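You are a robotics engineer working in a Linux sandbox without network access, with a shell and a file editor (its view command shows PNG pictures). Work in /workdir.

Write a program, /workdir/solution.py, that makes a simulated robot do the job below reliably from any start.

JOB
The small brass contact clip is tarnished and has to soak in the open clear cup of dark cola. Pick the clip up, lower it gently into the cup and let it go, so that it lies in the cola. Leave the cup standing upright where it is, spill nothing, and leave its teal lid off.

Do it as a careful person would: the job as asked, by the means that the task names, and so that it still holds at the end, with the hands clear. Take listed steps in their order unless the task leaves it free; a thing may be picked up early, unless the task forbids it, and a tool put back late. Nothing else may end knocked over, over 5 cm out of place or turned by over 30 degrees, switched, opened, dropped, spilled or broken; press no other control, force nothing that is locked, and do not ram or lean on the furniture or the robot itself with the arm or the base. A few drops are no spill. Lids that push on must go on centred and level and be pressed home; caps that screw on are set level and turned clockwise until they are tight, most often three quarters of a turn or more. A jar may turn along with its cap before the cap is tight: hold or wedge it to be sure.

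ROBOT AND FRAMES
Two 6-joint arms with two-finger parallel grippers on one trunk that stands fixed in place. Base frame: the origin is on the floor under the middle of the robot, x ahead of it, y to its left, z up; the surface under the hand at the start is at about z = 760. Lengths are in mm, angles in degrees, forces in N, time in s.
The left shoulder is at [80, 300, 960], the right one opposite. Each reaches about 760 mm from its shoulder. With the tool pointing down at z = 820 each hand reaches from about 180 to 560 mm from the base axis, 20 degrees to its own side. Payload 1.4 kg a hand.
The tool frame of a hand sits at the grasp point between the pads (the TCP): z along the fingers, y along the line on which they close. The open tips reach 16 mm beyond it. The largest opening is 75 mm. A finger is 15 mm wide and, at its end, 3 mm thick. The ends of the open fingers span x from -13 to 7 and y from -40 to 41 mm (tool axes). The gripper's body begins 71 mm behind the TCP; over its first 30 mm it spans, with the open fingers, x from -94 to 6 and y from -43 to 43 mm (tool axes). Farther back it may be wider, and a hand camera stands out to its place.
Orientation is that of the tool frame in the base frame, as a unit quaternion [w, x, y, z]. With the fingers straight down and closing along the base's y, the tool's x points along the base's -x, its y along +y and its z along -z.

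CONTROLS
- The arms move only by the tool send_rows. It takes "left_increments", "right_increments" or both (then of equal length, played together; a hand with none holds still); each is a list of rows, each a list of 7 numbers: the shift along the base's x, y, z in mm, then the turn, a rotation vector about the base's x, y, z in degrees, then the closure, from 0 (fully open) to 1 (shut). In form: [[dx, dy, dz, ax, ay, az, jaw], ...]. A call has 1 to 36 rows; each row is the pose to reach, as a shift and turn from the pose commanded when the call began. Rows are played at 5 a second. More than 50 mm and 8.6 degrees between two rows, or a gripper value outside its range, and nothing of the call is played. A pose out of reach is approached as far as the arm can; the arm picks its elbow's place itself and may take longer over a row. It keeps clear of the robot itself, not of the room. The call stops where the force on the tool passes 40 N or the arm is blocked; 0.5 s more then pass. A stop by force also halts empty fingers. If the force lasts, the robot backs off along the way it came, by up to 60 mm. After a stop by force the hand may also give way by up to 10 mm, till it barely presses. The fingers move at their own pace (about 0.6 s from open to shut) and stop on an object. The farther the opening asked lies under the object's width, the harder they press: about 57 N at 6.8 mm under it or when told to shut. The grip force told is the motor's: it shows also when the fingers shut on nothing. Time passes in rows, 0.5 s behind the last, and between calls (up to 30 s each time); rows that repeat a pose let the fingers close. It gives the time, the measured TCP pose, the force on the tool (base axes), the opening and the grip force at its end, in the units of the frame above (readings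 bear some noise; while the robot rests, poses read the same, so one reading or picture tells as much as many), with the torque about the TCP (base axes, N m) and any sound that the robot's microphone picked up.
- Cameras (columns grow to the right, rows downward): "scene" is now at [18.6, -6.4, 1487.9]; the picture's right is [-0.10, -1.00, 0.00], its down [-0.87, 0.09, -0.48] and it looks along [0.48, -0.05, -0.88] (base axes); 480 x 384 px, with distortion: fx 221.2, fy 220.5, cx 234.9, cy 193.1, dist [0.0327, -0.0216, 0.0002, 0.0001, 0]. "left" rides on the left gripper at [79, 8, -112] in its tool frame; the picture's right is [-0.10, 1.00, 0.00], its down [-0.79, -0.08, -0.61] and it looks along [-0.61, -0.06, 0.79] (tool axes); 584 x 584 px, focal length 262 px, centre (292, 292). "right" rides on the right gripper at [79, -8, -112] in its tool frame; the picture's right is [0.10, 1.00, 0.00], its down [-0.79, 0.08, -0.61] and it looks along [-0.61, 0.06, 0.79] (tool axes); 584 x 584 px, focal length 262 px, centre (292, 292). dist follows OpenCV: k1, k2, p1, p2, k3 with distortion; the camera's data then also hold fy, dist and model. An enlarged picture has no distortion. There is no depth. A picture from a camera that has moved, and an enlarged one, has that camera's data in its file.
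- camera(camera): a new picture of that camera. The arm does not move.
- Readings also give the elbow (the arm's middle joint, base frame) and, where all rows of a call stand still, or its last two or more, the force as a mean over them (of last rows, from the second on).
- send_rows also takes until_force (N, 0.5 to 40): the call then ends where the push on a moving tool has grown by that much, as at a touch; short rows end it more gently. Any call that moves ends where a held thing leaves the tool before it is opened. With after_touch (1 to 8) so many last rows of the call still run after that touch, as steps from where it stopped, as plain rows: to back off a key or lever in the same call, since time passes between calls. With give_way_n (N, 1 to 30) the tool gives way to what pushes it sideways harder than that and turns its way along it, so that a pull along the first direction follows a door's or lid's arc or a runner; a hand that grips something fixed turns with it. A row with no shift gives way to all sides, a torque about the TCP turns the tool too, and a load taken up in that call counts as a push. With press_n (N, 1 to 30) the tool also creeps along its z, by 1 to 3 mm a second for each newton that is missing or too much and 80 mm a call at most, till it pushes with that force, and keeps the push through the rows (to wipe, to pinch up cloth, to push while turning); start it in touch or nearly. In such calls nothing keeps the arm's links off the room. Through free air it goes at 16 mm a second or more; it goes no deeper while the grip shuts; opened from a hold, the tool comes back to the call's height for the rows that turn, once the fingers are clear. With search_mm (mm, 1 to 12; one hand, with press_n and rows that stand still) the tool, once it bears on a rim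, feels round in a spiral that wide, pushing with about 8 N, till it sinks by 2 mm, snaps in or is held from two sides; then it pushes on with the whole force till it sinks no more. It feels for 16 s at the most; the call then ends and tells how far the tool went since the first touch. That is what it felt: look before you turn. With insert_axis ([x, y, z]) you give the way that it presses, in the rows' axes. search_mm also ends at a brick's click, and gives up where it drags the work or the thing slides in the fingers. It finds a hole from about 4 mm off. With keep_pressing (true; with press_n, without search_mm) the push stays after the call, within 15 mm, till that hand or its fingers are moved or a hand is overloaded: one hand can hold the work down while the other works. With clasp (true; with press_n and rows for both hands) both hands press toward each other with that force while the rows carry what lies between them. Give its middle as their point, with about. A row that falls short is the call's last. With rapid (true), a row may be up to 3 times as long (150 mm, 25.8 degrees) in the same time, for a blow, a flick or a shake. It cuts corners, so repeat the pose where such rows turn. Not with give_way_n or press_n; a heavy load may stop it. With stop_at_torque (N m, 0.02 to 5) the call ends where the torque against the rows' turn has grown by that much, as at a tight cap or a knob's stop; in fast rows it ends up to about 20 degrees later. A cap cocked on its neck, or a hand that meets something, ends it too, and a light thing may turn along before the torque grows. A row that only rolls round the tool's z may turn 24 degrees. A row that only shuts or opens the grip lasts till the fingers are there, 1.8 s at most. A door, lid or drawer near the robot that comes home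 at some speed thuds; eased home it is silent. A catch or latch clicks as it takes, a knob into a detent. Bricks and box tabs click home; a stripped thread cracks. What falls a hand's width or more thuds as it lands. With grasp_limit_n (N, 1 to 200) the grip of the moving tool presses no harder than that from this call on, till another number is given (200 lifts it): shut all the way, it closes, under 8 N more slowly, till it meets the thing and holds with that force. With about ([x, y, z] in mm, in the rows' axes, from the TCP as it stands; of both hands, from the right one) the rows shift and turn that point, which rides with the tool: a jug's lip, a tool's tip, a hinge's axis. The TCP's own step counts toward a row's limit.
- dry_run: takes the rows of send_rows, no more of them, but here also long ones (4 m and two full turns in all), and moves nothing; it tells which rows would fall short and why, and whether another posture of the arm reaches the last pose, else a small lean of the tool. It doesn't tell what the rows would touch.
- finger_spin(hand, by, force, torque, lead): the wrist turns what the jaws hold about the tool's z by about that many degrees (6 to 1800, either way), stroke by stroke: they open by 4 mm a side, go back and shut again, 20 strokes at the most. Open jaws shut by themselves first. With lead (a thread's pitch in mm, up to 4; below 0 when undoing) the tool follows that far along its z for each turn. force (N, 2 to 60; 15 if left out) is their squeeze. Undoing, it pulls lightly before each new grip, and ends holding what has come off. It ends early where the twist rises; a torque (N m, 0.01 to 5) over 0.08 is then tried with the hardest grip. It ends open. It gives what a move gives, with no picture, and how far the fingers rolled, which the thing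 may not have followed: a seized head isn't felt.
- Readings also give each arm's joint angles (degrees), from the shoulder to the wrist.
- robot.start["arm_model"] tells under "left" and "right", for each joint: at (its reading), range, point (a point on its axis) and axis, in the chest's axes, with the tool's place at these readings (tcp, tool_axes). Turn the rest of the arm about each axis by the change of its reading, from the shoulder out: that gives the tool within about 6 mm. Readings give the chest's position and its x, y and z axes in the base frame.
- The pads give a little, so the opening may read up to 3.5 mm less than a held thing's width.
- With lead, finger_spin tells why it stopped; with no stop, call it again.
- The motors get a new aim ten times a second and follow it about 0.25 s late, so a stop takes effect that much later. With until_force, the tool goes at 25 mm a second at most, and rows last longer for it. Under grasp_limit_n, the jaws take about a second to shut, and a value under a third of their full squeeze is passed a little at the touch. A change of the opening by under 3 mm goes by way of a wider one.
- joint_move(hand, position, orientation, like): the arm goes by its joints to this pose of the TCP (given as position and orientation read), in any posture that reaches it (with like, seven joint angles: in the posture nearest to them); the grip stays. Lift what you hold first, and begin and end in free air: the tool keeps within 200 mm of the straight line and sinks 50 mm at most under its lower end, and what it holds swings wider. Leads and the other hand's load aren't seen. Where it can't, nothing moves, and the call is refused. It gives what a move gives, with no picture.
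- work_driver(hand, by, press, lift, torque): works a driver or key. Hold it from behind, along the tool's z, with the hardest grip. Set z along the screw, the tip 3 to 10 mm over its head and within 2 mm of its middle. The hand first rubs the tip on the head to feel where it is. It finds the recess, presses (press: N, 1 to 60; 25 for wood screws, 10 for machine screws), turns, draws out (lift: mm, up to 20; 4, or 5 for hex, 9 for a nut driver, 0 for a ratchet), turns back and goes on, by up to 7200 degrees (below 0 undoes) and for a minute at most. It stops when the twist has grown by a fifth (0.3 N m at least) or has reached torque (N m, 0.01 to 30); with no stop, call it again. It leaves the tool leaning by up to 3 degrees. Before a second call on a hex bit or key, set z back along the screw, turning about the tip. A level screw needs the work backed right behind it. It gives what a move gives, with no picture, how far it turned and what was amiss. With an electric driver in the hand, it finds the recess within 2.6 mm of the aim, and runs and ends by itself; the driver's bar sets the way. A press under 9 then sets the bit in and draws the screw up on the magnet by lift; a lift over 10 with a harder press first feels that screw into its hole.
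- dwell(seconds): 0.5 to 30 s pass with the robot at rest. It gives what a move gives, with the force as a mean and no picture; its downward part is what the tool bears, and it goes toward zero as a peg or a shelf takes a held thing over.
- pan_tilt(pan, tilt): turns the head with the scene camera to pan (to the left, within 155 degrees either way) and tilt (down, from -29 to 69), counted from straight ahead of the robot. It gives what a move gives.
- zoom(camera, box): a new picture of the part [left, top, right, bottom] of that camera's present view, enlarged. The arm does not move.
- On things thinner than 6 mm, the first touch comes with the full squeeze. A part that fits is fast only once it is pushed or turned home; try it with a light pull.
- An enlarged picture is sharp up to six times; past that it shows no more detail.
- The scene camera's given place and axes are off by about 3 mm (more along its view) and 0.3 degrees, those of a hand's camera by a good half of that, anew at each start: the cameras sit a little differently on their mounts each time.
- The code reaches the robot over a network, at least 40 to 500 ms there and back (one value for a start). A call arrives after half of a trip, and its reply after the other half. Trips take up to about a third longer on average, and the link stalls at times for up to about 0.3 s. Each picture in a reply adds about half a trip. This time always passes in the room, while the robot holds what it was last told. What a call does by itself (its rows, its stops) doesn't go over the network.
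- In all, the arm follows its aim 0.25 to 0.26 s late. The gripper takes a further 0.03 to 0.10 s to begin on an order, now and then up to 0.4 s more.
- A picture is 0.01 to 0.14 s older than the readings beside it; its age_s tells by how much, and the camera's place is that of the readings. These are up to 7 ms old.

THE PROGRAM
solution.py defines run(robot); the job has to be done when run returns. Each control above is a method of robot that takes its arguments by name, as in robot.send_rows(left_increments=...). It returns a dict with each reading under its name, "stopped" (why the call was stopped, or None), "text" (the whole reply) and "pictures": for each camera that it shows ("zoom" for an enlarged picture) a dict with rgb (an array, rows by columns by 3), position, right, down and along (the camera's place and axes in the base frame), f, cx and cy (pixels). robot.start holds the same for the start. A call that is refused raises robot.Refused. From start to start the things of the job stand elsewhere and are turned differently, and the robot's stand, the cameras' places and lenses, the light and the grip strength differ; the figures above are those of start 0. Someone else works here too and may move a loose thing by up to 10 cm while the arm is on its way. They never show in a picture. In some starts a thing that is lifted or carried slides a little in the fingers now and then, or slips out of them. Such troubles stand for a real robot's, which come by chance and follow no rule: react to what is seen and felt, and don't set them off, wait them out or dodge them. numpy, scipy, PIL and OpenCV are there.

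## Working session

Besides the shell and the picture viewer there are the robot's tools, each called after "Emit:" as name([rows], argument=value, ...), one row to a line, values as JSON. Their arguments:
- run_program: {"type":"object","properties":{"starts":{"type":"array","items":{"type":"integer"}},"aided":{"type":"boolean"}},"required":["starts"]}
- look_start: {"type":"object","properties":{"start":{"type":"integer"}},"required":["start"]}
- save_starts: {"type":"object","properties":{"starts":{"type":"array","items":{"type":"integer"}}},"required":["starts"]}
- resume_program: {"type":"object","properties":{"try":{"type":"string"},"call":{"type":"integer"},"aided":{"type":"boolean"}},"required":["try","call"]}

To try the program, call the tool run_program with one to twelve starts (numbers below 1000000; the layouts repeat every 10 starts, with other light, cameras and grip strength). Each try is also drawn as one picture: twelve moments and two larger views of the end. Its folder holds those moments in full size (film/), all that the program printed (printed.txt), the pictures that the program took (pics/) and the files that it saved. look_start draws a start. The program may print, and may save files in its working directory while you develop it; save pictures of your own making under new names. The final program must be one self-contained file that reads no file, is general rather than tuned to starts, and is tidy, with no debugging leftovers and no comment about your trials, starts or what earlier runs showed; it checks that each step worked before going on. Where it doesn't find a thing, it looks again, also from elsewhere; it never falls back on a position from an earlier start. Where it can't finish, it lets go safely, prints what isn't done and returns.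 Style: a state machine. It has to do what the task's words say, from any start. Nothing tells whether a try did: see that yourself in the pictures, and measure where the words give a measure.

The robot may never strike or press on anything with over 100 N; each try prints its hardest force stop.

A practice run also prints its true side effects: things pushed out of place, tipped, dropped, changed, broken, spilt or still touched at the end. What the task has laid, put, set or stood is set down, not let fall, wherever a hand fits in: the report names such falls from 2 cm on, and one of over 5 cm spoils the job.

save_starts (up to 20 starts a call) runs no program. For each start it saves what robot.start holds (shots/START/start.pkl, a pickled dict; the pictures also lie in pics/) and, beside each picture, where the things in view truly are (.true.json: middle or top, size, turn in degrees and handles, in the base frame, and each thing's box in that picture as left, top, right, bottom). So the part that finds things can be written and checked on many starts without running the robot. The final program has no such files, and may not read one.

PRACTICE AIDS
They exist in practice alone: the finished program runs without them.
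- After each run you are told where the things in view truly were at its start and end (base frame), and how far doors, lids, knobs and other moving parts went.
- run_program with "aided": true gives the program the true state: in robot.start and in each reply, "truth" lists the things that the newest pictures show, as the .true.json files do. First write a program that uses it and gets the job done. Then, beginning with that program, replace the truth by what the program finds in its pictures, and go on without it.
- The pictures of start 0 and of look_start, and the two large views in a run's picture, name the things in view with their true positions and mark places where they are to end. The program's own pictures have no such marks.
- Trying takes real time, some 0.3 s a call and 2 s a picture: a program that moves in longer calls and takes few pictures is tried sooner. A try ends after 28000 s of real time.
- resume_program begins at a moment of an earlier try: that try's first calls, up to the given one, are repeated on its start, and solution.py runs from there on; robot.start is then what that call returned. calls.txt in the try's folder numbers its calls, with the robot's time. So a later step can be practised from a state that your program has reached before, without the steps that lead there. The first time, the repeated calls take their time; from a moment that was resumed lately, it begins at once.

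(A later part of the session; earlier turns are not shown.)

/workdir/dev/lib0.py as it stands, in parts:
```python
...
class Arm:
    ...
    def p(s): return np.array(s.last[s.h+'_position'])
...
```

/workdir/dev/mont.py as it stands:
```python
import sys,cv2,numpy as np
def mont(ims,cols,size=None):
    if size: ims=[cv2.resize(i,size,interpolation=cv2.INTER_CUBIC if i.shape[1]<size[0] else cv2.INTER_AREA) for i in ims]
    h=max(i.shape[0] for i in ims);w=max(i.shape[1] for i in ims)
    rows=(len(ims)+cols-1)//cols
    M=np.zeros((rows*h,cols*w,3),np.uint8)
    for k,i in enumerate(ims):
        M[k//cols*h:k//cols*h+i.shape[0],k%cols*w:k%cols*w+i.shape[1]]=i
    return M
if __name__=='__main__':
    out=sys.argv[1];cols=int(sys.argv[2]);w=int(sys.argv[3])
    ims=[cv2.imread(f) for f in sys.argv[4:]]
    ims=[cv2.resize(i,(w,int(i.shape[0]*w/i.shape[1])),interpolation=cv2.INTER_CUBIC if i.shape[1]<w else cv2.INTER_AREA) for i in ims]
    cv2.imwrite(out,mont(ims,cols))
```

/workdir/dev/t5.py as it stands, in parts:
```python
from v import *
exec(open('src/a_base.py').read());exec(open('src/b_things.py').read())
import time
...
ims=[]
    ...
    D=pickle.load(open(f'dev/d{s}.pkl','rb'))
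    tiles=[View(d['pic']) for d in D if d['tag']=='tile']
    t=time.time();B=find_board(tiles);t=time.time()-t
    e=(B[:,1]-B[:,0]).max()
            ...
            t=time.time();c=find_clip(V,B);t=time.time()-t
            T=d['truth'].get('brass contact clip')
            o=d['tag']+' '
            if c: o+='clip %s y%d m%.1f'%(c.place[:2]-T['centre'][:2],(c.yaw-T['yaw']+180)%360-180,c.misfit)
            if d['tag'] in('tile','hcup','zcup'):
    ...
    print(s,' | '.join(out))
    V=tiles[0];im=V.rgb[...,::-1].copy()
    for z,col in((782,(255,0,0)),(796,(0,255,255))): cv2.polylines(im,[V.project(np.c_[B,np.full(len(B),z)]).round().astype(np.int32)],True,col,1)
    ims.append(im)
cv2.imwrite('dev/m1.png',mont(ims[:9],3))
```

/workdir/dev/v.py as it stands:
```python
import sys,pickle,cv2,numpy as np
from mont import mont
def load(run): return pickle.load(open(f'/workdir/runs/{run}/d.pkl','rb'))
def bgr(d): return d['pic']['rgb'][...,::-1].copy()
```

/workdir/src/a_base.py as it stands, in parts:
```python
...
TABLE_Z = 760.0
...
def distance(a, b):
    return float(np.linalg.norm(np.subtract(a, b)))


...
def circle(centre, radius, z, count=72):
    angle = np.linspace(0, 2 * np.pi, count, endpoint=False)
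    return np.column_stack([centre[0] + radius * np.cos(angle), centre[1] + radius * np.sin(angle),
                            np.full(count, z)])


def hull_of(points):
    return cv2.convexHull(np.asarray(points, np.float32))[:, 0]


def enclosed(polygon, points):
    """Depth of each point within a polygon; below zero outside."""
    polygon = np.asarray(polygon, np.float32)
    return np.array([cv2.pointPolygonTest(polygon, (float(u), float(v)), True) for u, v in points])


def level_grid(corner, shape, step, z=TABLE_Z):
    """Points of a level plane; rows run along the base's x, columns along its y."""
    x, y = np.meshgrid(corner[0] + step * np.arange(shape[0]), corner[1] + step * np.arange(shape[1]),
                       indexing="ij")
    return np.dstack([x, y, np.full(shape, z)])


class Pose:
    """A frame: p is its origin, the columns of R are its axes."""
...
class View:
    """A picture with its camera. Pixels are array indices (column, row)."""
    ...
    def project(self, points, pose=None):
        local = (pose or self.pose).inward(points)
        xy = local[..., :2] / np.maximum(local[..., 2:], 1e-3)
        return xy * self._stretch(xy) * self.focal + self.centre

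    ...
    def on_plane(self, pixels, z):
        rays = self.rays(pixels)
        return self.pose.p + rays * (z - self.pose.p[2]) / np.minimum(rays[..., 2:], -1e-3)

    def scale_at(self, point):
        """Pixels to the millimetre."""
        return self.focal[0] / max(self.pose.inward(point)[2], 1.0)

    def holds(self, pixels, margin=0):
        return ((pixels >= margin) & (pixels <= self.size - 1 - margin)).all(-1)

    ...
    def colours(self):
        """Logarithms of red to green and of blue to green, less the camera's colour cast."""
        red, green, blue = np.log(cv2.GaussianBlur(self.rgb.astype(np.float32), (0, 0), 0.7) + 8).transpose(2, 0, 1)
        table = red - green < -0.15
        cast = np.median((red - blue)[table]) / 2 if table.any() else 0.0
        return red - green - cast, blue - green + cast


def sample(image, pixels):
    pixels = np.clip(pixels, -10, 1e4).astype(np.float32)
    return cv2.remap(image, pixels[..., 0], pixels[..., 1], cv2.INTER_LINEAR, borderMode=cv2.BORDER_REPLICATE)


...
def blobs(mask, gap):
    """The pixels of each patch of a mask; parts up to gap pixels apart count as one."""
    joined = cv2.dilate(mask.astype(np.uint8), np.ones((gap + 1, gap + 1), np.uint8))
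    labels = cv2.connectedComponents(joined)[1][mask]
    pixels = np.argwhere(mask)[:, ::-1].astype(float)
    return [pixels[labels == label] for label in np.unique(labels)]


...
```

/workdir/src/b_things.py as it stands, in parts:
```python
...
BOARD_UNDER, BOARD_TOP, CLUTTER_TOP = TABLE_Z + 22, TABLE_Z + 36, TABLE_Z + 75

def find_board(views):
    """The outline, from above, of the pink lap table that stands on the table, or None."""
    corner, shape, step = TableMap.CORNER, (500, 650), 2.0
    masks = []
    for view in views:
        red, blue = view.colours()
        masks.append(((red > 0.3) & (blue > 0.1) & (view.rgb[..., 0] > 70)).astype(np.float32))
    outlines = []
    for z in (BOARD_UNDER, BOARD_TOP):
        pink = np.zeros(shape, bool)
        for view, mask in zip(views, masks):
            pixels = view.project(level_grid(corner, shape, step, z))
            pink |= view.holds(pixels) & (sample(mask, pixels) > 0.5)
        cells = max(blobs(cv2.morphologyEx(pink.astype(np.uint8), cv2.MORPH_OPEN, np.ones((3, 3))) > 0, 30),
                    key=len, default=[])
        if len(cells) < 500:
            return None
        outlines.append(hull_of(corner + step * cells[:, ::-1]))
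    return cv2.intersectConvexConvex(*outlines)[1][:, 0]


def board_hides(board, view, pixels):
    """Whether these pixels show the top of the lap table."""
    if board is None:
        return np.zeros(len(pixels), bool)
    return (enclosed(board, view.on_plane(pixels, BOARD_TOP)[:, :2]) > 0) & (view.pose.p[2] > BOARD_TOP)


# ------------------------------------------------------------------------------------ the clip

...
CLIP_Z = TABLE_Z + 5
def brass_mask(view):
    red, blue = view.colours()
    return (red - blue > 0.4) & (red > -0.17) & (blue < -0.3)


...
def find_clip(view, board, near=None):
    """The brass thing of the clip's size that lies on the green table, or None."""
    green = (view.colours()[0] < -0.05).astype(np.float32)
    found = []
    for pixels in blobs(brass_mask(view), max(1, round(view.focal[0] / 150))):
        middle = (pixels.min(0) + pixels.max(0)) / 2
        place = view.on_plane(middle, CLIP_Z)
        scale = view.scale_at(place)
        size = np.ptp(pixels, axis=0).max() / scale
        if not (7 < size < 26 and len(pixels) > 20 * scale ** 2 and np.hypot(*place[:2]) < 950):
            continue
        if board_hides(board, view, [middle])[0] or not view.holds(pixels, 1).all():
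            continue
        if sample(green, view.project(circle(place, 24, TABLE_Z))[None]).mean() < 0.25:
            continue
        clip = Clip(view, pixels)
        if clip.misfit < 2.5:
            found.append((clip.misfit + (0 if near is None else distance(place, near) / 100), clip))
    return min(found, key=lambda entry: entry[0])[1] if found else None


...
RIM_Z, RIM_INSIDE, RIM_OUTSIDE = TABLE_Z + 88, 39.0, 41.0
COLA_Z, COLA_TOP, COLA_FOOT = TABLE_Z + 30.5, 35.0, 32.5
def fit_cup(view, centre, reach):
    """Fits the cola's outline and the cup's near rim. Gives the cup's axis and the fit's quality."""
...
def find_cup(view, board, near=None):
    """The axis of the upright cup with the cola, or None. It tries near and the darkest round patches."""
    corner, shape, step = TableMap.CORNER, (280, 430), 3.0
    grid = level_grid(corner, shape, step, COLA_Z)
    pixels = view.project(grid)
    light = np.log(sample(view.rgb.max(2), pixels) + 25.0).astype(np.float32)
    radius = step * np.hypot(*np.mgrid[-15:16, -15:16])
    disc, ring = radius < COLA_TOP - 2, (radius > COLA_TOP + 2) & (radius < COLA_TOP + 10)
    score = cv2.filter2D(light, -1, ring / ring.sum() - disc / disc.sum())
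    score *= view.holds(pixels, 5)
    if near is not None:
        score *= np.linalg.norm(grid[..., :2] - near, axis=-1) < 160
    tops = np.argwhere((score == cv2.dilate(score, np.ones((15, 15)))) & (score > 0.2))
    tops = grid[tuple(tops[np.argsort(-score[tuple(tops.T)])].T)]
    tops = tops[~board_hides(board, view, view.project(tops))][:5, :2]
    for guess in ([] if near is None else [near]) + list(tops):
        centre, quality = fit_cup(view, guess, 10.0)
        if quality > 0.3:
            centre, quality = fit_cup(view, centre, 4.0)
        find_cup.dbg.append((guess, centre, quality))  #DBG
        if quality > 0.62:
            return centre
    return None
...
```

View /workdir/dev/m1.png

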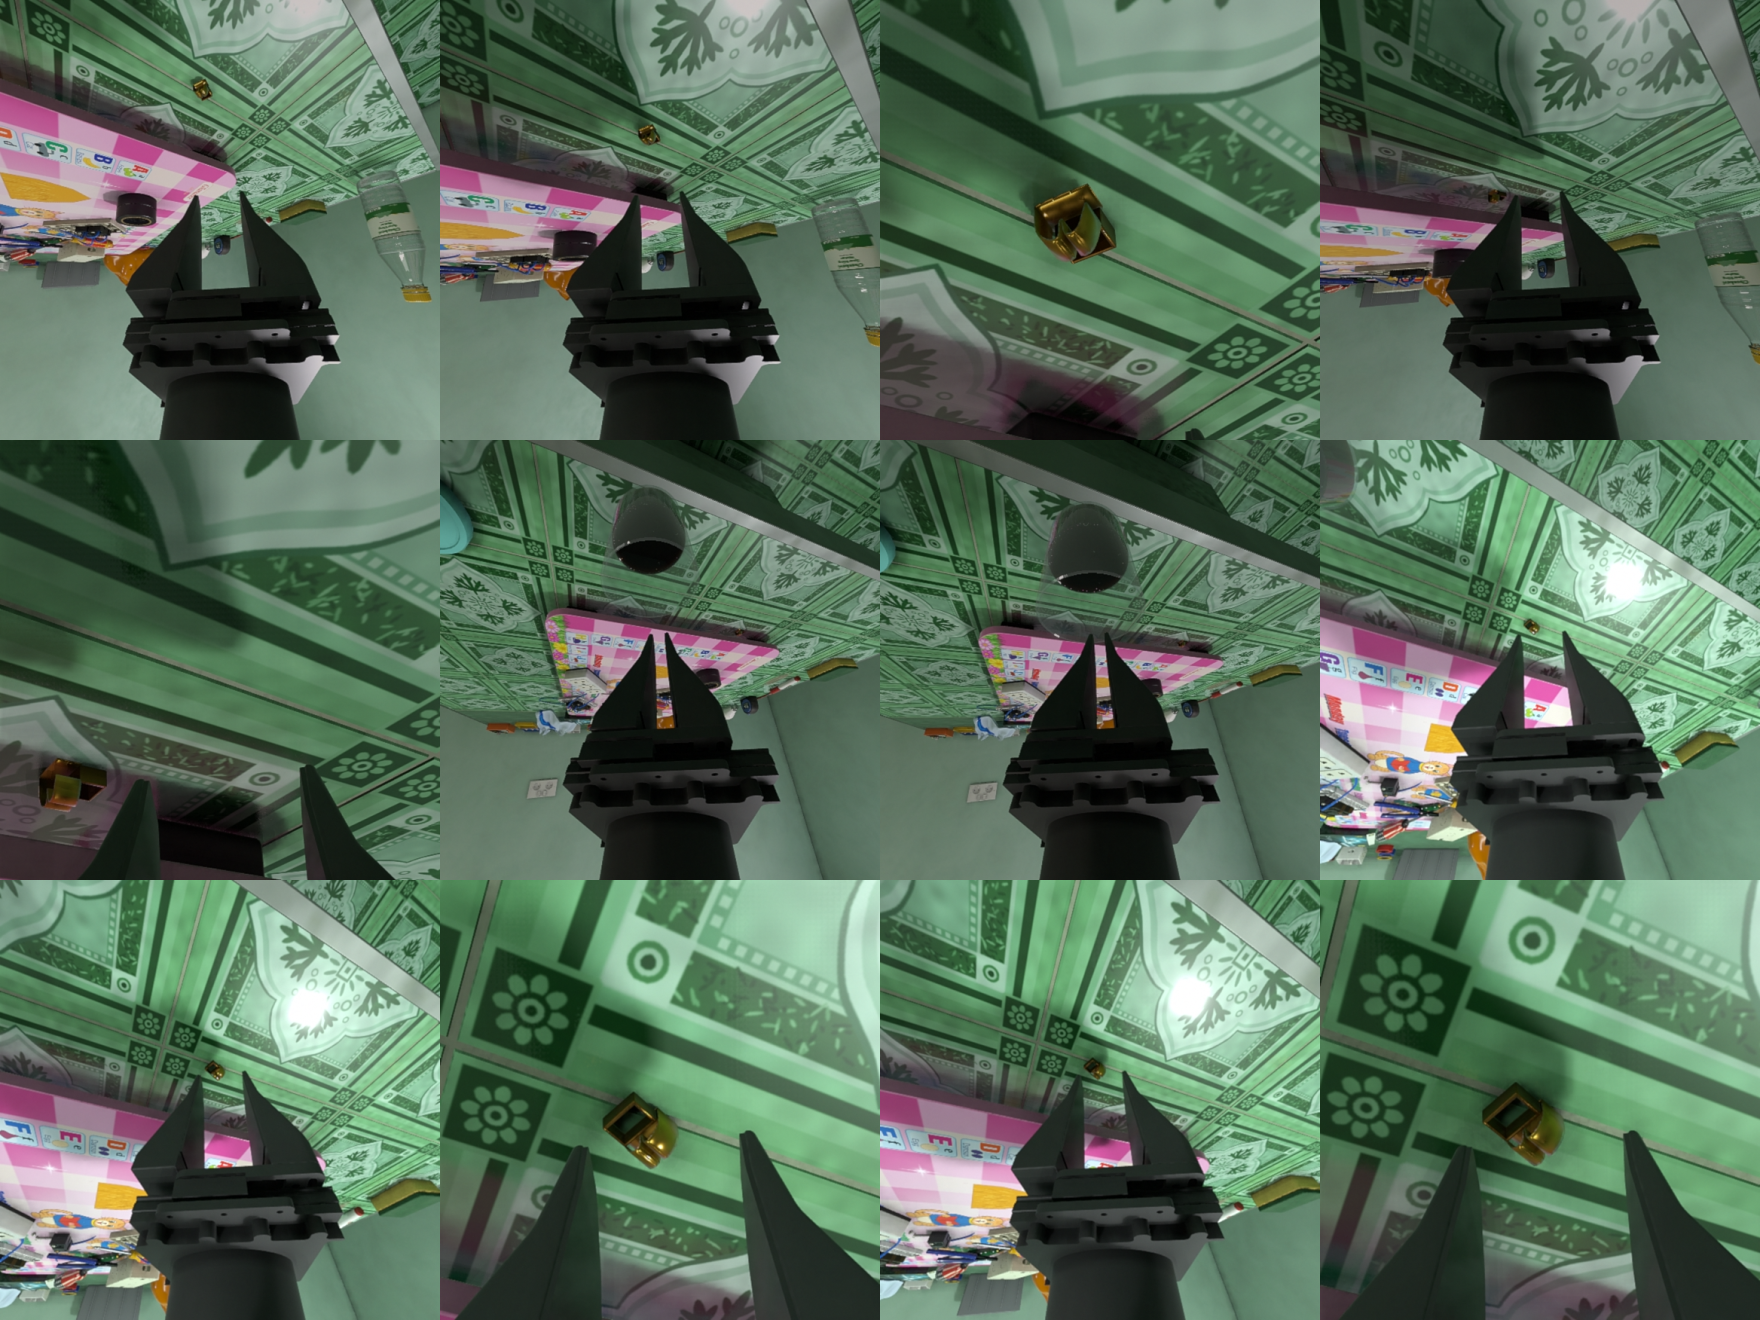

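```bash
cd /workdir; sed -i "s/T=d\['truth'\].get('brass contact clip')/T=d['truth'].get('brass contact clip') or D[0]['truth'].get('brass contact clip') or dict(centre=[0,0],yaw=0)/; s/V=tiles\[0\];im=/V=View([d for d in D if d['tag']=='scene'][0]['pic']);im=/" dev/t5.py; python3 dev/t5.py
```

```text
0 board 0.1s [-452. -452.] | start clip [1.4 4.1] y172 m1.0 | tile clip [-0.8  5.6] y-168 m0.9 cup [-3.1  4. ] [0.94] | tile clip [  15.4 -434.8] y-72 m1.7 cup None [0.0, 0.23, 0.0, 0.07, 0.15] | zcup  cup [-2.9  4.2] [0.82] | zclip clip [-0.5  5.6] y-172 m0.7 | hclip clip [-1.5  4.6] y-172 m0.7 | hclip clip [-2.2  4.3] y5 m0.6 | hzclip  | hclip clip [-1.6  3.8] y5 m0.6 | hzclip  | hcup clip [-1.   5.1] y-3 m0.8 cup [-2.5  3.5] [0.78] | hcup clip [ 169.1 -581.5] y109 m0.6 cup [-2.5  3.6] [0.69]
1 board 0.1s [-458. -458. -460. -460.] | start clip [ 893.2 -244.7] y172 m1.6 | tile clip [ 2.6 -2.7] y129 m1.6 cup [2.6 1.2] [0.95] | tile clip [ 115.7 -466. ] y-51 m1.1 cup [2.6 1.3] [0.94] | zcup clip [ 2.3 -0.8] y1 m0.9 cup [2.6 1.4] [0.89] | zclip clip [ 2.4 -0.9] y1 m0.9 | hclip clip [ 3.  -1.3] y-7 m0.7 | hclip clip [ 2.6 -1.4] y-179 m0.5 | hzclip  | hclip clip [ 2.7 -1.4] y1 m0.5 | hzclip  | hcup clip [ 3.1 -0.5] y-3 m0.9 cup [2.8 1.3] [0.8] | hcup clip [ 3.  -0.5] y-3 m0.7 cup [2.5 1.7] [0.54, 0.14, 0.77]
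2 board 0.1s [-454.  -454.  -455.9 -456.  -456. ] | start clip [-2.9 -2.1] y-6 m1.0 | tile clip [-3.  -1.8] y-2 m0.9 cup [-3.8 -1.9] [0.9] | tile clip [ 201.2 -426. ] y-154 m1.0 cup None [0.19, 0.19, 0.15, 0.11, 0.19] | zcup clip [-3.6 -1.3] y6 m0.6 cup [-3.7 -1.8] [0.97] | zclip clip [-3.6 -1.4] y6 m0.6 | hclip clip [-2.9 -1.7] y-174 m0.9 | hclip clip [-2.4 -1.9] y-178 m0.7 | hzclip clip [-3.7 -1.8] y2 m0.3 | hclip clip [-3.3 -1.9] y2 m0.5 | hzclip clip [-3.7 -1.9] y2 m0.2 | hcup clip [-2.2 -1.2] y-174 m0.9 cup [-3.9 -1.9] [0.82] | hcup clip [-2.  -1.3] y-174 m0.7 cup [-4.  -1.6] [0.79]
3 board 0.1s [-460.  -460.  -462.  -464.  -465.6 -466. ] | start clip [ 2.4 -3.3] y-69 m1.2 | tile clip [ 2.4 -3.7] y-17 m1.1 cup [ 0.7 -2.2] [0.92] | tile clip [ 133.5 -497.4] y-165 m1.0 cup None [0.0, 0.22, 0.12, 0.15, 0.28] | zcup clip [ 1.9 -2.5] y3 m0.7 cup [ 0.8 -2.1] [0.87] | zclip clip [ 1.8 -2.5] y3 m0.8 | hclip clip [ 1.7 -2.9] y-177 m1.1 | hclip clip [ 1.9 -3.1] y3 m0.7 | hzclip clip [ 1.5 -3. ] y-1 m0.2 | hclip clip [ 1.6 -3.2] y3 m0.6 | hzclip clip [ 1.4 -3.1] y-1 m0.2 | hcup clip [ 194.7 -595.7] y-145 m1.2 cup [ 0.7 -2.2] [0.82] | hcup clip [ 210.4 -617.8] y143 m0.6 cup [ 0.7 -2.2] [0.52, 0.13, 0.72]
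4 board 0.1s [-460. -460. -462.] | start clip [  95.  -586.3] y154 m1.2 | tile clip [ 265.3 -394.1] y-78 m0.8 cup [-0.8 -4.2] [0.93] | tile clip [  37.9 -484.4] y18 m1.1 cup None [0.08, 0.12, 0.26, 0.22, 0.21] | zcup clip [-4.1 -5.6] y6 m1.0 cup [-1.  -4.1] [0.94] | zclip clip [-3.9 -5.3] y2 m0.8 | hclip clip [-3.7 -5.4] y6 m0.8 | hclip clip [-3.6 -5.3] y-2 m0.7 | hzclip clip [-3.4 -5.2] y-2 m0.4 | hclip clip [-5.  -4.2] y0 m1.0 | hzclip clip [-4.6 -4.2] y0 m0.5 | hcup clip [  59.7 -543.8] y20 m0.9 cup [-1.1 -4.2] [0.87] | hcup clip [  75.5 -563.1] y-60 m0.6 cup [-1.2 -4. ] [0.72]
5 board 0.1s [-446. -448. -448.] | start clip [-9.9 -2.6] y1 m1.4 | tile clip [-11.6  -2.3] y9 m1.5 cup [-7.5  0.2] [0.98] | tile clip [   5.9 -537.2] y-3 m1.0 cup None [0.11, 0.0, 0.0, 0.18, 0.15] | zcup  cup [-7.8  0.3] [0.94] | zclip clip [-11.4  -2.2] y5 m0.7 | hclip clip [ 250.2 -517.5] y-147 m0.9 | hclip clip [-11.2  -2.3] y1 m0.8 | hzclip clip [-11.   -2.3] y1 m0.3 | hclip clip [-11.2  -2.3] y-3 m0.7 | hzclip clip [-10.9  -2.3] y1 m0.3 | hcup clip [  66.8 -641.9] y117 m0.5 cup [-7.4  0.1] [0.81] | hcup clip [  79. -660.] y-83 m0.9 cup None [0.47, 0.16, 0.28, 0.25, 0.16]
6 board 0.1s [-604.  -604.  -606.  -606.9 -608.  -608. ] | start clip [20.  10.3] y-134 m1.5 | tile clip [6.7 1.6] y-110 m1.6 cup [4.9 2.1] [0.86] | tile clip [  49.  -353.6] y-158 m0.9 cup [4.8 2.1] [0.87] | zcup clip [6.4 2.8] y-2 m0.7 cup [4.9 2. ] [0.87] | zclip clip [6.5 3.2] y-2 m0.8 | hclip clip [7.1 2.5] y-174 m0.6 | hclip clip [6.6 2.7] y-2 m0.7 | hzclip clip [6.5 2.9] y-2 m0.4 | hclip clip [6.4 2.7] y-2 m0.7 | hzclip clip [6.4 3. ] y-2 m0.3 | hcup  cup [4.9 1.7] [0.8] | hcup clip [ 319.1 -359.3] y22 m2.1 cup [4.9 1.6] [0.75]
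7 board 0.1s [-460.  -460.  -462.  -463.8 -470.  -478. ] | start clip [ 884.3 -251.8] y176 m2.2 | tile clip [-0.4 -3.5] y-176 m1.0 cup [-1.6 -2.8] [0.91] | tile clip [  68.2 -457.5] y-24 m1.7 cup None [0.0, 0.0, 0.0, 0.28, 0.14] | zcup  cup [-1.6 -2.8] [0.88] | zclip clip [-1.3 -3.7] y4 m0.7 | hclip clip [ 69.8 -33.9] y4 m0.9 | hclip clip [-1.6 -4.3] y4 m0.8 | hzclip clip [-1.1 -4.3] y4 m0.5 | hclip clip [-0.8 -4.5] y-180 m0.7 | hzclip clip [-1.2 -4.3] y4 m0.5 | hcup clip [ 1.5 -3.1] y168 m1.1 cup [-1.7 -3.2] [0.86] | hcup clip [ 1.7 -3.4] y172 m1.1 cup [-1.9 -2.8] [0.74]
8 board 0.1s [-596. -596. -598. -600. -602.] | start  | tile clip [0.5 1.1] y86 m1.0 cup [-1.1  2.5] [0.96] | tile clip [ 183.  -468.1] y-94 m1.2 cup [-0.9  2.4] [0.96] | zcup clip [0.4 1. ] y-10 m0.7 cup [-0.9  2.3] [0.92] | zclip clip [0.4 1.2] y-10 m0.7 | hclip clip [0.7 0.8] y-178 m0.8 | hclip clip [0.1 0.4] y178 m0.5 | hzclip  | hclip clip [-0.4  0.8] y-2 m0.6 | hzclip  | hcup clip [ 289.7 -522.1] y-50 m0.4 cup [-0.7  2.1] [0.8] | hcup clip [-4.3 -0.2] y10 m0.6 cup [-1.1  2.5] [0.11, 0.07, 0.07, 0.73]
9 board 0.1s [-462. -462. -464. -466.] | start clip [ 900.  -239.6] y-96 m1.7 | tile clip [3.8 5.1] y-105 m1.7 cup [7.  2.9] [0.95] | tile clip [ 137.7 -474.5] y71 m1.1 cup [7.  2.6] [0.69] | zcup clip [4.3 4.3] y-89 m0.8 cup [6.9 3. ] [0.96] | zclip clip [6.1 3.7] y3 m0.9 | hclip clip [5.1 2.6] y179 m0.7 | hclip clip [5.7 3.2] y-1 m0.8 | hzclip clip [5.9 3.3] y-1 m0.2 | hclip clip [5.6 3.2] y3 m0.9 | hzclip clip [6.  3.3] y3 m0.2 | hcup clip [6.1 3.3] y-1 m1.2 cup [7.5 2.8] [0.74] | hcup clip [ 214.7 -592.9] y-165 m0.7 cup [7.2 2.9] [0.54, 0.89]
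```

View /workdir/dev/m1.png

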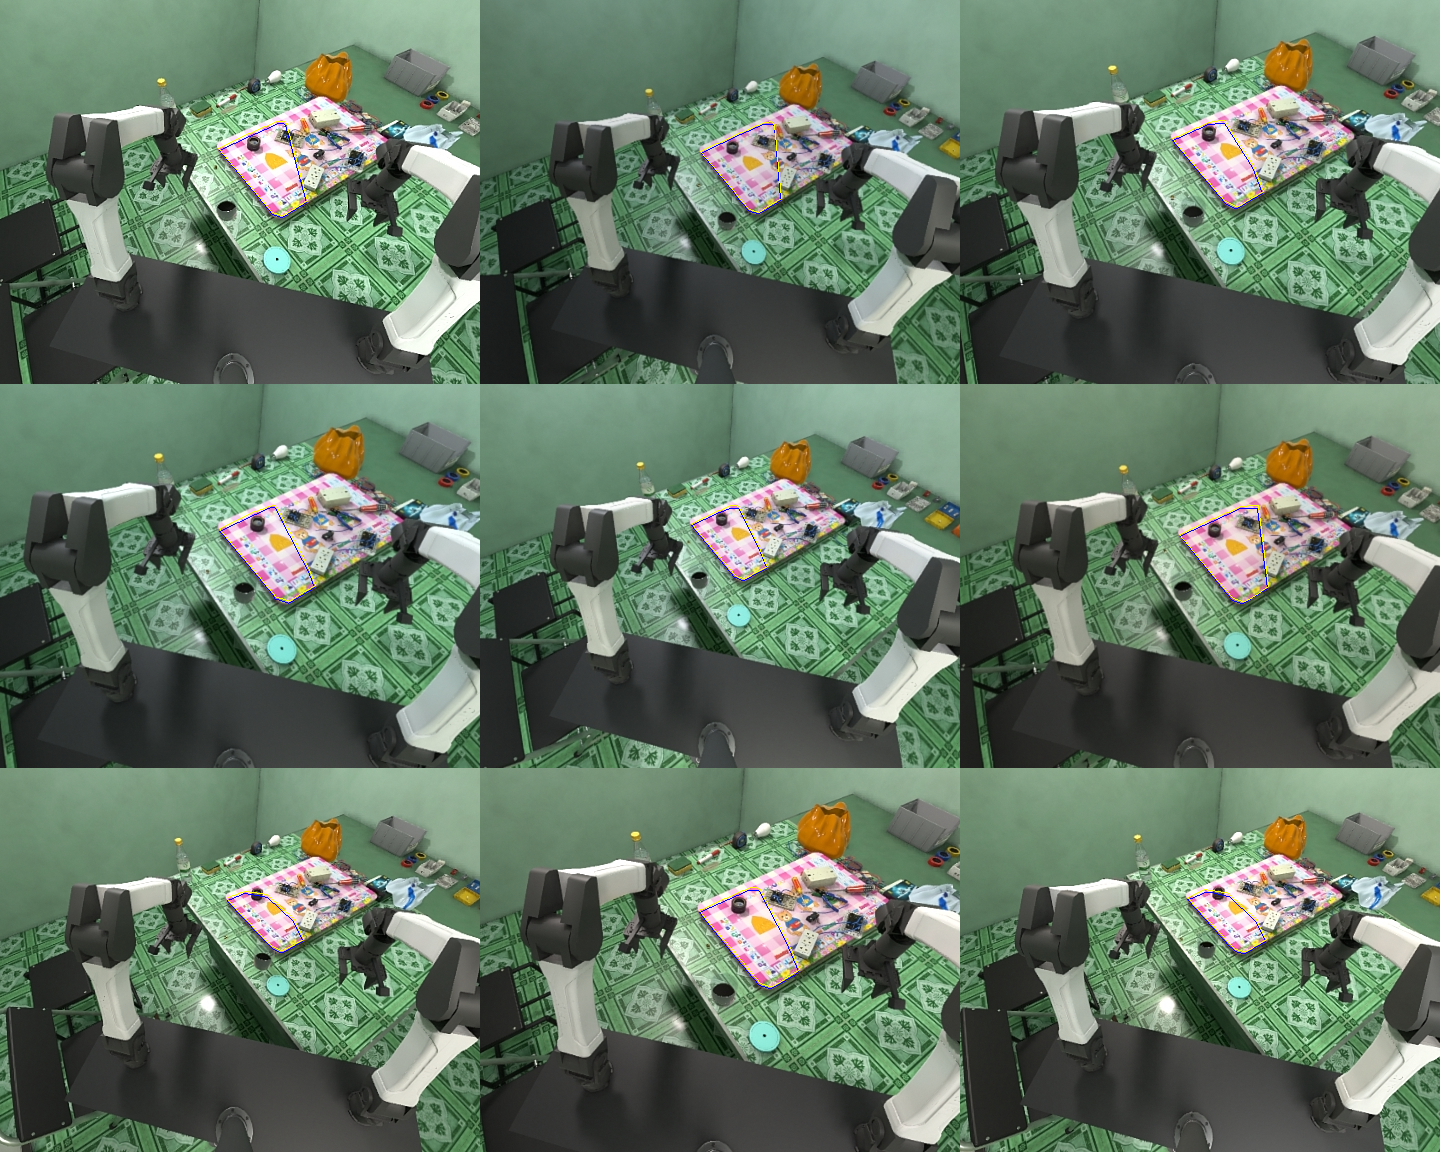

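```bash
cd /workdir; python3 - <<'E'
s=open('src/b_things.py').read()
a=s.index('def find_board');b=s.index('# ------------------------------------------------------------------------------------ the clip')
s=s[:a]+'''def find_board(views):
    """The outline, from above, of the pink lap table, or None. Later views overrule earlier ones."""
    corner, shape, step = np.array([100.0, -900.0]), (700, 900), 2.0
    masks = []
    for view in views:
        red, blue = view.colours()
        masks.append(((red > 0.12) & (blue > 0.04) & (view.rgb[..., 0] > 70)).astype(np.float32))
    outlines = []
    for z in (BOARD_UNDER, BOARD_TOP):
        pink = np.zeros(shape, np.uint8)
        for view, mask in zip(views, masks):
            pixels = view.project(level_grid(corner, shape, step, z))
            pink = np.where(view.holds(pixels), sample(mask, pixels) > 0.5, pink)
        cells = max(blobs(cv2.morphologyEx(pink, cv2.MORPH_OPEN, np.ones((3, 3))) > 0, 30), key=len, default=[])
        if len(cells) < 500:
            return None
        outlines.append(hull_of(corner + step * cells[:, ::-1]))
    return cv2.intersectConvexConvex(*outlines)[1][:, 0]


def board_hides(board, view, pixel):
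    """Whether a pixel shows the lap table or what lies on it."""
    return board is not None and any(
        view.pose.p[2] > z and enclosed(board, [view.on_plane(pixel, z)[:2]])[0] > -3 for z in (BOARD_TOP, CLUTTER_TOP))


'''+s[b:]
s=s.replace("if board_hides(board, view, [middle])[0] or not view.holds(pixels, 1).all():","if board_hides(board, view, middle) or not view.holds(pixels, 1).all():")
s=s.replace("    tops = tops[~board_hides(board, view, view.project(tops))][:5, :2]\n","    tops = [top[:2] for top in tops if not board_hides(board, view, view.project(top))][:5]\n")
s=s.replace('''    for guess in ([] if near is None else [near]) + list(tops):
        centre, quality = fit_cup(view, guess, 10.0)
        if quality > 0.3:
            centre, quality = fit_cup(view, centre, 4.0)
        find_cup.dbg.append((guess, centre, quality))  #DBG
        if quality > 0.62:
''','''    for guess in ([] if near is None else [near]) + tops:
        for _ in range(5):
            centre, quality = fit_cup(view, guess, 8.0)
            if distance(centre, guess) < 0.7 or quality < 0.1:
                break
            guess = centre
        find_cup.dbg.append((guess, centre, quality))  #DBG
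        if quality > 0.62:
''')
open('src/b_things.py','w').write(s)
t=open('dev/t5.py').read()
t=t.replace("if d['tag']=='tile']\n","if d['tag'] in('scene','tile')]\n").replace("o+='clip %s y%d m%.1f'%(c.place[:2]-T['centre'][:2],(c.yaw-T['yaw']+180)%360-180,c.misfit)","o+='clip %s'%((c.place[:2]-T['centre'][:2]).round())")
t=t.replace("ims.append(im)","ims.append(im[40:260,160:440])").replace("mont(ims[:9],3)","mont(ims,5)")
open('dev/t5.py','w').write(t)
E
python3 dev/t5.py
```

```text
0 board 0.4s [-450. -450. -452. -452. -456. -464.] | start clip [1. 4.] | tile clip [-1.  6.] cup [-3.1  4. ] [0.94] | tile  cup None [0.0, 0.25, 0.15, 0.0, 0.26] | zcup  cup [-2.9  4.2] [0.82] | zclip clip [-1.  6.] | hclip clip [-1.  5.] | hclip clip [-2.  4.] | hzclip  | hclip clip [-2.  4.] | hzclip  | hcup clip [-1.  5.] cup [-2.5  3.5] [0.78] | hcup clip [-1.  5.] cup [-2.5  3.6] [0.69]
1 board 0.4s [-458.  -458.  -460.  -462.7 -476. ] | start  | tile clip [ 3. -3.] cup [2.6 1.2] [0.95] | tile  cup [2.6 1.3] [0.94] | zcup clip [ 2. -1.] cup [2.6 1.4] [0.89] | zclip clip [ 2. -1.] | hclip clip [ 3. -1.] | hclip clip [ 3. -1.] | hzclip  | hclip clip [ 3. -1.] | hzclip  | hcup clip [ 3. -0.] cup [2.8 1.3] [0.82] | hcup clip [ 3. -1.] cup [2.5 1.7] [0.76]
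2 board 0.4s [-454. -454. -456. -457. -460. -464.] | start clip [-3. -2.] | tile clip [-3. -2.] cup [-3.8 -1.9] [0.9] | tile  cup None [0.24, 0.16, 0.0, 0.12, 0.24] | zcup clip [-4. -1.] cup [-3.7 -1.8] [0.97] | zclip clip [-4. -1.] | hclip clip [-3. -2.] | hclip clip [-2. -2.] | hzclip clip [-4. -2.] | hclip clip [-3. -2.] | hzclip clip [-4. -2.] | hcup clip [-2. -1.] cup [-3.9 -1.9] [0.83] | hcup clip [-2. -1.] cup [-4.  -1.6] [0.79]
3 board 0.4s [-460. -460. -462. -464. -466. -470.] | start clip [ 2. -3.] | tile clip [ 2. -4.] cup [ 0.7 -2.2] [0.92] | tile  cup None [0.0, 0.15, 0.14, 0.32, 0.25] | zcup clip [ 2. -2.] cup [ 0.8 -2.1] [0.87] | zclip clip [ 2. -3.] | hclip clip [ 2. -3.] | hclip clip [ 2. -3.] | hzclip clip [ 2. -3.] | hclip clip [ 2. -3.] | hzclip clip [ 1. -3.] | hcup  cup [ 0.7 -2.2] [0.82] | hcup  cup [ 0.7 -2.2] [0.72]
4 board 0.3s [-458. -458. -460. -462. -462. -466.] | start clip [-3. -7.] | tile clip [-5. -7.] cup [-0.8 -4.2] [0.93] | tile  cup None [0.07, 0.15, 0.25, 0.25, 0.18] | zcup clip [-4. -6.] cup [-1.  -4.1] [0.94] | zclip clip [-4. -5.] | hclip clip [-4. -5.] | hclip clip [-4. -5.] | hzclip clip [-3. -5.] | hclip clip [-5. -4.] | hzclip clip [-5. -4.] | hcup clip [-5. -5.] cup [-1.1 -4.2] [0.87] | hcup clip [-3. -5.] cup [-1.2 -4. ] [0.72]
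5 board 0.4s [-446.  -446.  -448.  -450.7 -466. ] | start clip [-10.  -3.] | tile clip [-12.  -2.] cup [-7.5  0.2] [0.98] | tile  cup None [0.0, 0.21, 0.14, 0.26, 0.28] | zcup  cup [-7.8  0.3] [0.93] | zclip clip [-11.  -2.] | hclip clip [-12.  -2.] | hclip clip [-11.  -2.] | hzclip clip [-11.  -2.] | hclip clip [-11.  -2.] | hzclip clip [-11.  -2.] | hcup clip [-11.  -3.] cup [-7.4  0.1] [0.81] | hcup clip [-12.  -2.] cup None [0.47, 0.48, 0.15, 0.31, 0.21]
6 board 0.4s [-604. -604. -606. -606. -608. -610.] | start clip [20. 10.] | tile clip [7. 2.] cup [4.9 2.1] [0.86] | tile clip [  49. -354.] cup [4.8 2.1] [0.87] | zcup clip [6. 3.] cup [4.9 2. ] [0.9] | zclip clip [7. 3.] | hclip clip [7. 2.] | hclip clip [7. 3.] | hzclip clip [6. 3.] | hclip clip [6. 3.] | hzclip clip [6. 3.] | hcup  cup [4.9 1.6] [0.8] | hcup  cup [4.9 1.6] [0.75]
7 board 0.4s [-456. -456. -460. -462. -464.] | start  | tile clip [-0. -3.] cup [-1.6 -2.8] [0.91] | tile clip [  68. -458.] cup None [0.0, 0.0, 0.27, 0.14, 0.26] | zcup  cup [-1.6 -2.8] [0.89] | zclip clip [-1. -4.] | hclip  | hclip clip [-2. -4.] | hzclip clip [-1. -4.] | hclip clip [-1. -5.] | hzclip clip [-1. -4.] | hcup clip [ 1. -3.] cup [-1.7 -3.2] [0.86] | hcup clip [ 2. -3.] cup [-1.9 -2.8] [0.73]
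8 board 0.4s [-594.  -594.  -596.  -598.  -600.  -602.7] | start  | tile clip [1. 1.] cup [-1.1  2.5] [0.96] | tile  cup [-0.9  2.4] [0.96] | zcup clip [0. 1.] cup [-0.9  2.3] [0.92] | zclip clip [0. 1.] | hclip clip [1. 1.] | hclip clip [0. 0.] | hzclip  | hclip clip [-0.  1.] | hzclip  | hcup clip [-4. -0.] cup [-0.7  2.1] [0.8] | hcup clip [-4. -0.] cup [-1.1  2.5] [0.73]
9 board 0.4s [-460. -460. -462. -465. -468. -474.] | start  | tile clip [4. 5.] cup [7.  2.9] [0.95] | tile  cup [7.  2.6] [0.69] | zcup clip [4. 4.] cup [6.9 3. ] [0.96] | zclip clip [6. 4.] | hclip clip [5. 3.] | hclip clip [6. 3.] | hzclip clip [6. 3.] | hclip clip [6. 3.] | hzclip clip [6. 3.] | hcup clip [6. 3.] cup [7.4 2.7] [0.74] | hcup clip [6. 3.] cup [7.2 2.9] [0.89]
```

```bash
cd /workdir; cat > dev/t6.py <<'E'
from v import *
exec(open('src/a_base.py').read());exec(open('src/b_things.py').read())
ims=[]
for s in (6,7):
    D=pickle.load(open(f'dev/d{s}.pkl','rb'))
    tiles=[View(d['pic']) for d in D if d['tag'] in('scene','tile')]
    B=find_board(tiles);V=tiles[2];c=find_clip(V,B);im=V.rgb[...,::-1].copy()
    for z,col in((782,(255,0,0)),(796,(0,255,255))): cv2.polylines(im,[V.project(np.c_[B,np.full(len(B),z)]).round().astype(np.int32)],True,col,1)
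    cv2.circle(im,tuple(V.project(c.place).astype(int)),14,(0,0,255),1);ims.append(im)
D=pickle.load(open(f'dev/d5.pkl','rb'));d=[d for d in D if d['tag']=='hcup'][1]
V=View(d['pic']);V.pose=Pose(*d['cam']);im=bgr(d)
c=np.array(D[0]['truth']['drinking cup']['centre'][:2])
find_cup(V,None,c+[-7.5,.2]);print([(x[1]-c,x[2]) for x in find_cup.dbg])
for ring in ((COLA_FOOT, TABLE_Z + 2), (COLA_TOP, COLA_Z), (RIM_INSIDE, RIM_Z)):
    for p in V.project(circle(c+[-7.5,.2],*ring)): im[int(round(p[1])),int(round(p[0]))]=(0,0,255)
ims.append(cv2.resize(im[50:242,160:400],None,fx=2,fy=2,interpolation=cv2.INTER_CUBIC))
cv2.imwrite('dev/m1.png',mont(ims,3))
E
python3 dev/t6.py && echo ok
```

```text
[(array([-7.23466582,  0.89332335]), np.float64(0.4657534246575342)), (array([-7.23296292,  0.89653062]), np.float64(0.4657534246575342)), (array([ -10.8989968 , -143.90871524]), np.float64(0.14754098360655737)), (array([125.46954808,  -1.34458868]), np.float64(0.3064516129032258)), (array([ 72.09589145, -55.81509939]), np.float64(0.21311475409836064)), (array([-45.,  78.]), 0.0)]
ok
```

View /workdir/dev/m1.png

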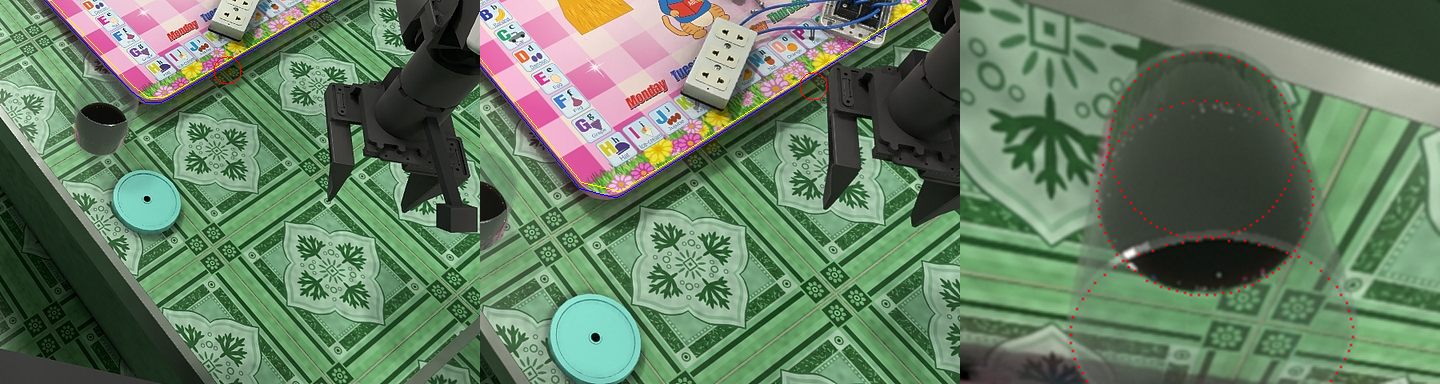

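```bash
cd /workdir; cat > dev/t7.py <<'E'
from v import *
exec(open('src/a_base.py').read());exec(open('src/b_things.py').read())
np.set_printoptions(precision=2,suppress=True,linewidth=170)
T=[];F=[]
for s in range(10):
    D=pickle.load(open(f'dev/d{s}.pkl','rb'))
    B=find_board([View(d['pic']) for d in D if d['tag'] in('scene','tile')])
    for i,d in enumerate(D):
        if d['tag']=='scene': continue
        V=View(d['pic'])
        cam=d.get('cam') or (D[i-1].get('cam') if d['tag']=='hzclip' else None)
        if cam: V.pose=Pose(*cam)
        red,blue=V.colours()
        t=d['truth'].get('brass contact clip')
        for px in blobs(brass_mask(V),max(1,round(V.focal[0]/150))):
            m=(px.min(0)+px.max(0))/2;pl=V.on_plane(m,CLIP_Z);k=V.scale_at(pl)
            if np.hypot(*pl[:2])>950 or board_hides(B,V,m) or len(px)<8*k*k: continue
            ix=tuple(px[:,::-1].astype(int).T)
            f=[s,k,np.ptp(px,axis=0).max()/k,len(px)/k/k,np.percentile((red-blue)[ix],75),np.percentile(red[ix],75),np.percentile(blue[ix],25),np.percentile(V.rgb[...,0][ix],80)]
            (T if t and distance(pl,t['centre'])<25 else F).append((d['tag'],f))
for tag in('tile','zclip','start','hclip','hzclip','hcup'):
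    A=np.array([f for g,f in T if g==tag]);print(tag,len(A),'min',A.min(0)[1:],'max',A.max(0)[1:])
for g,f in F: print(g,np.array(f))
E
python3 dev/t7.py
```

```text
tile 10 min [  0.63  10.3  101.95   0.75   0.07  -0.86  84.6 ] max [  0.83  15.67 156.97   0.94   0.22  -0.68 137.2 ]
zclip 10 min [  1.12  12.48 129.07   0.94   0.1   -1.01  87.  ] max [  1.47  16.96 164.89   1.12   0.24  -0.8  119.4 ]
start 6 min [ 0.68 11.72 90.13  0.67  0.05 -0.92 86.6 ] max [  0.98  16.33 137.57   1.07   0.14  -0.66 142.  ]
hclip 29 min [  1.2   14.04 119.53   0.91   0.11  -1.17  55.  ] max [  2.43  19.64 197.05   1.23   0.33  -0.82 134.  ]
hzclip 16 min [ 5.08 15.24 71.61  1.21  0.17 -1.22 66.  ] max [  7.35  19.37 182.66   1.39   0.52  -1.05 116.  ]
hcup 18 min [ 0.69 14.02 86.19  0.79  0.08 -1.2  55.  ] max [  1.85  23.85 246.69   1.27   0.37  -0.51 140.  ]
start [ 0.    1.63 10.46 33.7   0.53  0.22 -0.36 55.  ]
tile [ 0.    0.79 26.68 40.35  0.46  0.14 -0.35 13.  ]
tile [ 0.    0.79  5.06 24.05  0.66  0.01 -0.78 44.2 ]
tile [ 0.    0.69 10.09 66.48  0.53 -0.05 -0.62 68.8 ]
tile [  0.     0.73  50.44 537.18   1.44   0.13  -1.37 242.  ]
t6 [ 0.    1.39 34.42 23.65  0.46  0.14 -0.34 16.  ]
zcup [ 0.    1.4  34.41 27.74  0.48  0.14 -0.34 17.  ]
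zclip [ 0.    1.39 32.29 39.64  0.48  0.14 -0.35 16.  ]
scup [ 0.    1.26 41.3  48.57  0.47  0.14 -0.34 16.  ]
start [  1.     1.61  19.89 130.57   0.55   0.23  -0.33  47.  ]
tile [  1.     0.67  39.01 531.15   1.36   0.13  -1.29 189.  ]
start [  2.     1.65  16.41 127.01   0.54   0.22  -0.34  45.  ]
tile [ 2.    0.79  3.77 12.66  0.54 -0.14 -0.7  40.  ]
hclip [ 2.    1.43 10.46 29.65  0.49  0.16 -0.33 22.  ]
hclip [ 2.    1.37  7.3  24.51  0.48  0.15 -0.35 22.  ]
hclip [ 2.    1.31  6.86  8.13  0.46  0.15 -0.31 20.8 ]
tile [ 3.    0.75  8.02 16.1   0.46 -0.01 -0.55 44.  ]
hcup [ 3.    1.23  5.69  8.59  0.46  0.13 -0.34 23.6 ]
start [  4.     1.61  29.78 193.26   0.6    0.29  -0.35  35.  ]
tile [ 4.    0.69  7.23 16.72  0.56 -0.16 -0.72 74.  ]
t6 [ 4.    1.25 48.88 46.23  0.48  0.16 -0.33 15.  ]
zcup [ 4.    1.24 21.72 18.77  0.46  0.15 -0.32 15.  ]
zcup [ 4.    1.24 15.26 10.32  0.48  0.17 -0.32 15.  ]
zclip [ 4.    1.25 55.23 44.21  0.48  0.16 -0.33 15.  ]
scup [ 4.    1.12 48.12 57.17  0.48  0.15 -0.34 14.  ]
start [ 5.    1.64 11.55 50.63  0.54  0.22 -0.35 53.  ]
tile [ 5.    0.78 19.18 14.71  0.43  0.13 -0.31 10.4 ]
t6 [ 5.    1.39 16.56 14.    0.47  0.14 -0.34 13.  ]
zcup [ 5.    1.39 37.41 16.05  0.47  0.15 -0.34 13.  ]
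start [  6.     1.54  57.12 389.28   0.63   0.29  -0.37  61.  ]
tile [  6.     0.67  28.48 224.62   0.8   -0.1   -0.92  65.  ]
tile [ 6.    0.68  7.36 15.16  0.43 -0.12 -0.59 59.8 ]
tile [  6.     0.83  16.9  120.88   0.53   0.22  -0.35  43.  ]
tile [  6.     0.66  19.55 194.52   0.78  -0.09  -0.91  64.  ]
tile [ 6.    0.67  5.95 28.72  0.55 -0.07 -0.68 61.8 ]
tile [ 6.    0.68 11.75 17.27  0.43 -0.11 -0.58 59.2 ]
tile [ 6.    0.68  2.92  8.54  0.51 -0.13 -0.65 45.  ]
t6 [  6.     1.26   8.75   8.23   0.44   0.11  -0.37 143.  ]
zcup [  6.     1.18  31.24 211.78   1.03  -0.09  -1.17  66.  ]
zclip [  6.     1.26  10.34   8.23   0.46   0.1   -0.37 140.6 ]
scup [  6.     1.07  30.94 216.31   1.    -0.09  -1.13  67.  ]
start [  7.     1.52  31.55 268.78   0.58   0.25  -0.35  43.  ]
tile [ 7.    0.84 15.42 53.46  0.58 -0.1  -0.71 49.  ]
tile [ 7.    0.86  8.14  8.12  0.5  -0.15 -0.65 48.  ]
start [  8.     1.55  54.76 460.29   0.62   0.27  -0.38  57.  ]
start [ 8.    0.75  2.66 10.63  0.47 -0.05 -0.53 93.  ]
tile [ 8.    0.69  8.71 58.99  0.62 -0.12 -0.76 50.2 ]
tile [ 8.    0.69 21.74 58.8   0.48  0.13 -0.36 16.  ]
tile [ 8.    0.85 11.7  43.81  0.55  0.24 -0.37 46.  ]
tile [ 8.    0.67 14.92 40.08  0.46 -0.12 -0.58 50.6 ]
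tile [  8.     0.69  28.99 201.65   0.74  -0.12  -0.86  63.  ]
tile [ 8.    0.69 44.81 96.1   0.48  0.15 -0.34 16.  ]
tile [ 8.    0.71 15.6  16.08  0.42 -0.12 -0.58 59.8 ]
t6 [ 8.    1.23 49.69 70.33  0.49  0.16 -0.33 19.  ]
zcup [ 8.    1.23 53.76 90.23  0.5   0.16 -0.34 19.  ]
zclip [ 8.    1.23 51.27 49.68  0.45  0.14 -0.33 19.  ]
scup [ 8.    1.11 49.74 75.23  0.48  0.16 -0.33 18.  ]
start [ 9.    1.63  6.15 17.38  0.55  0.23 -0.4  47.  ]
```

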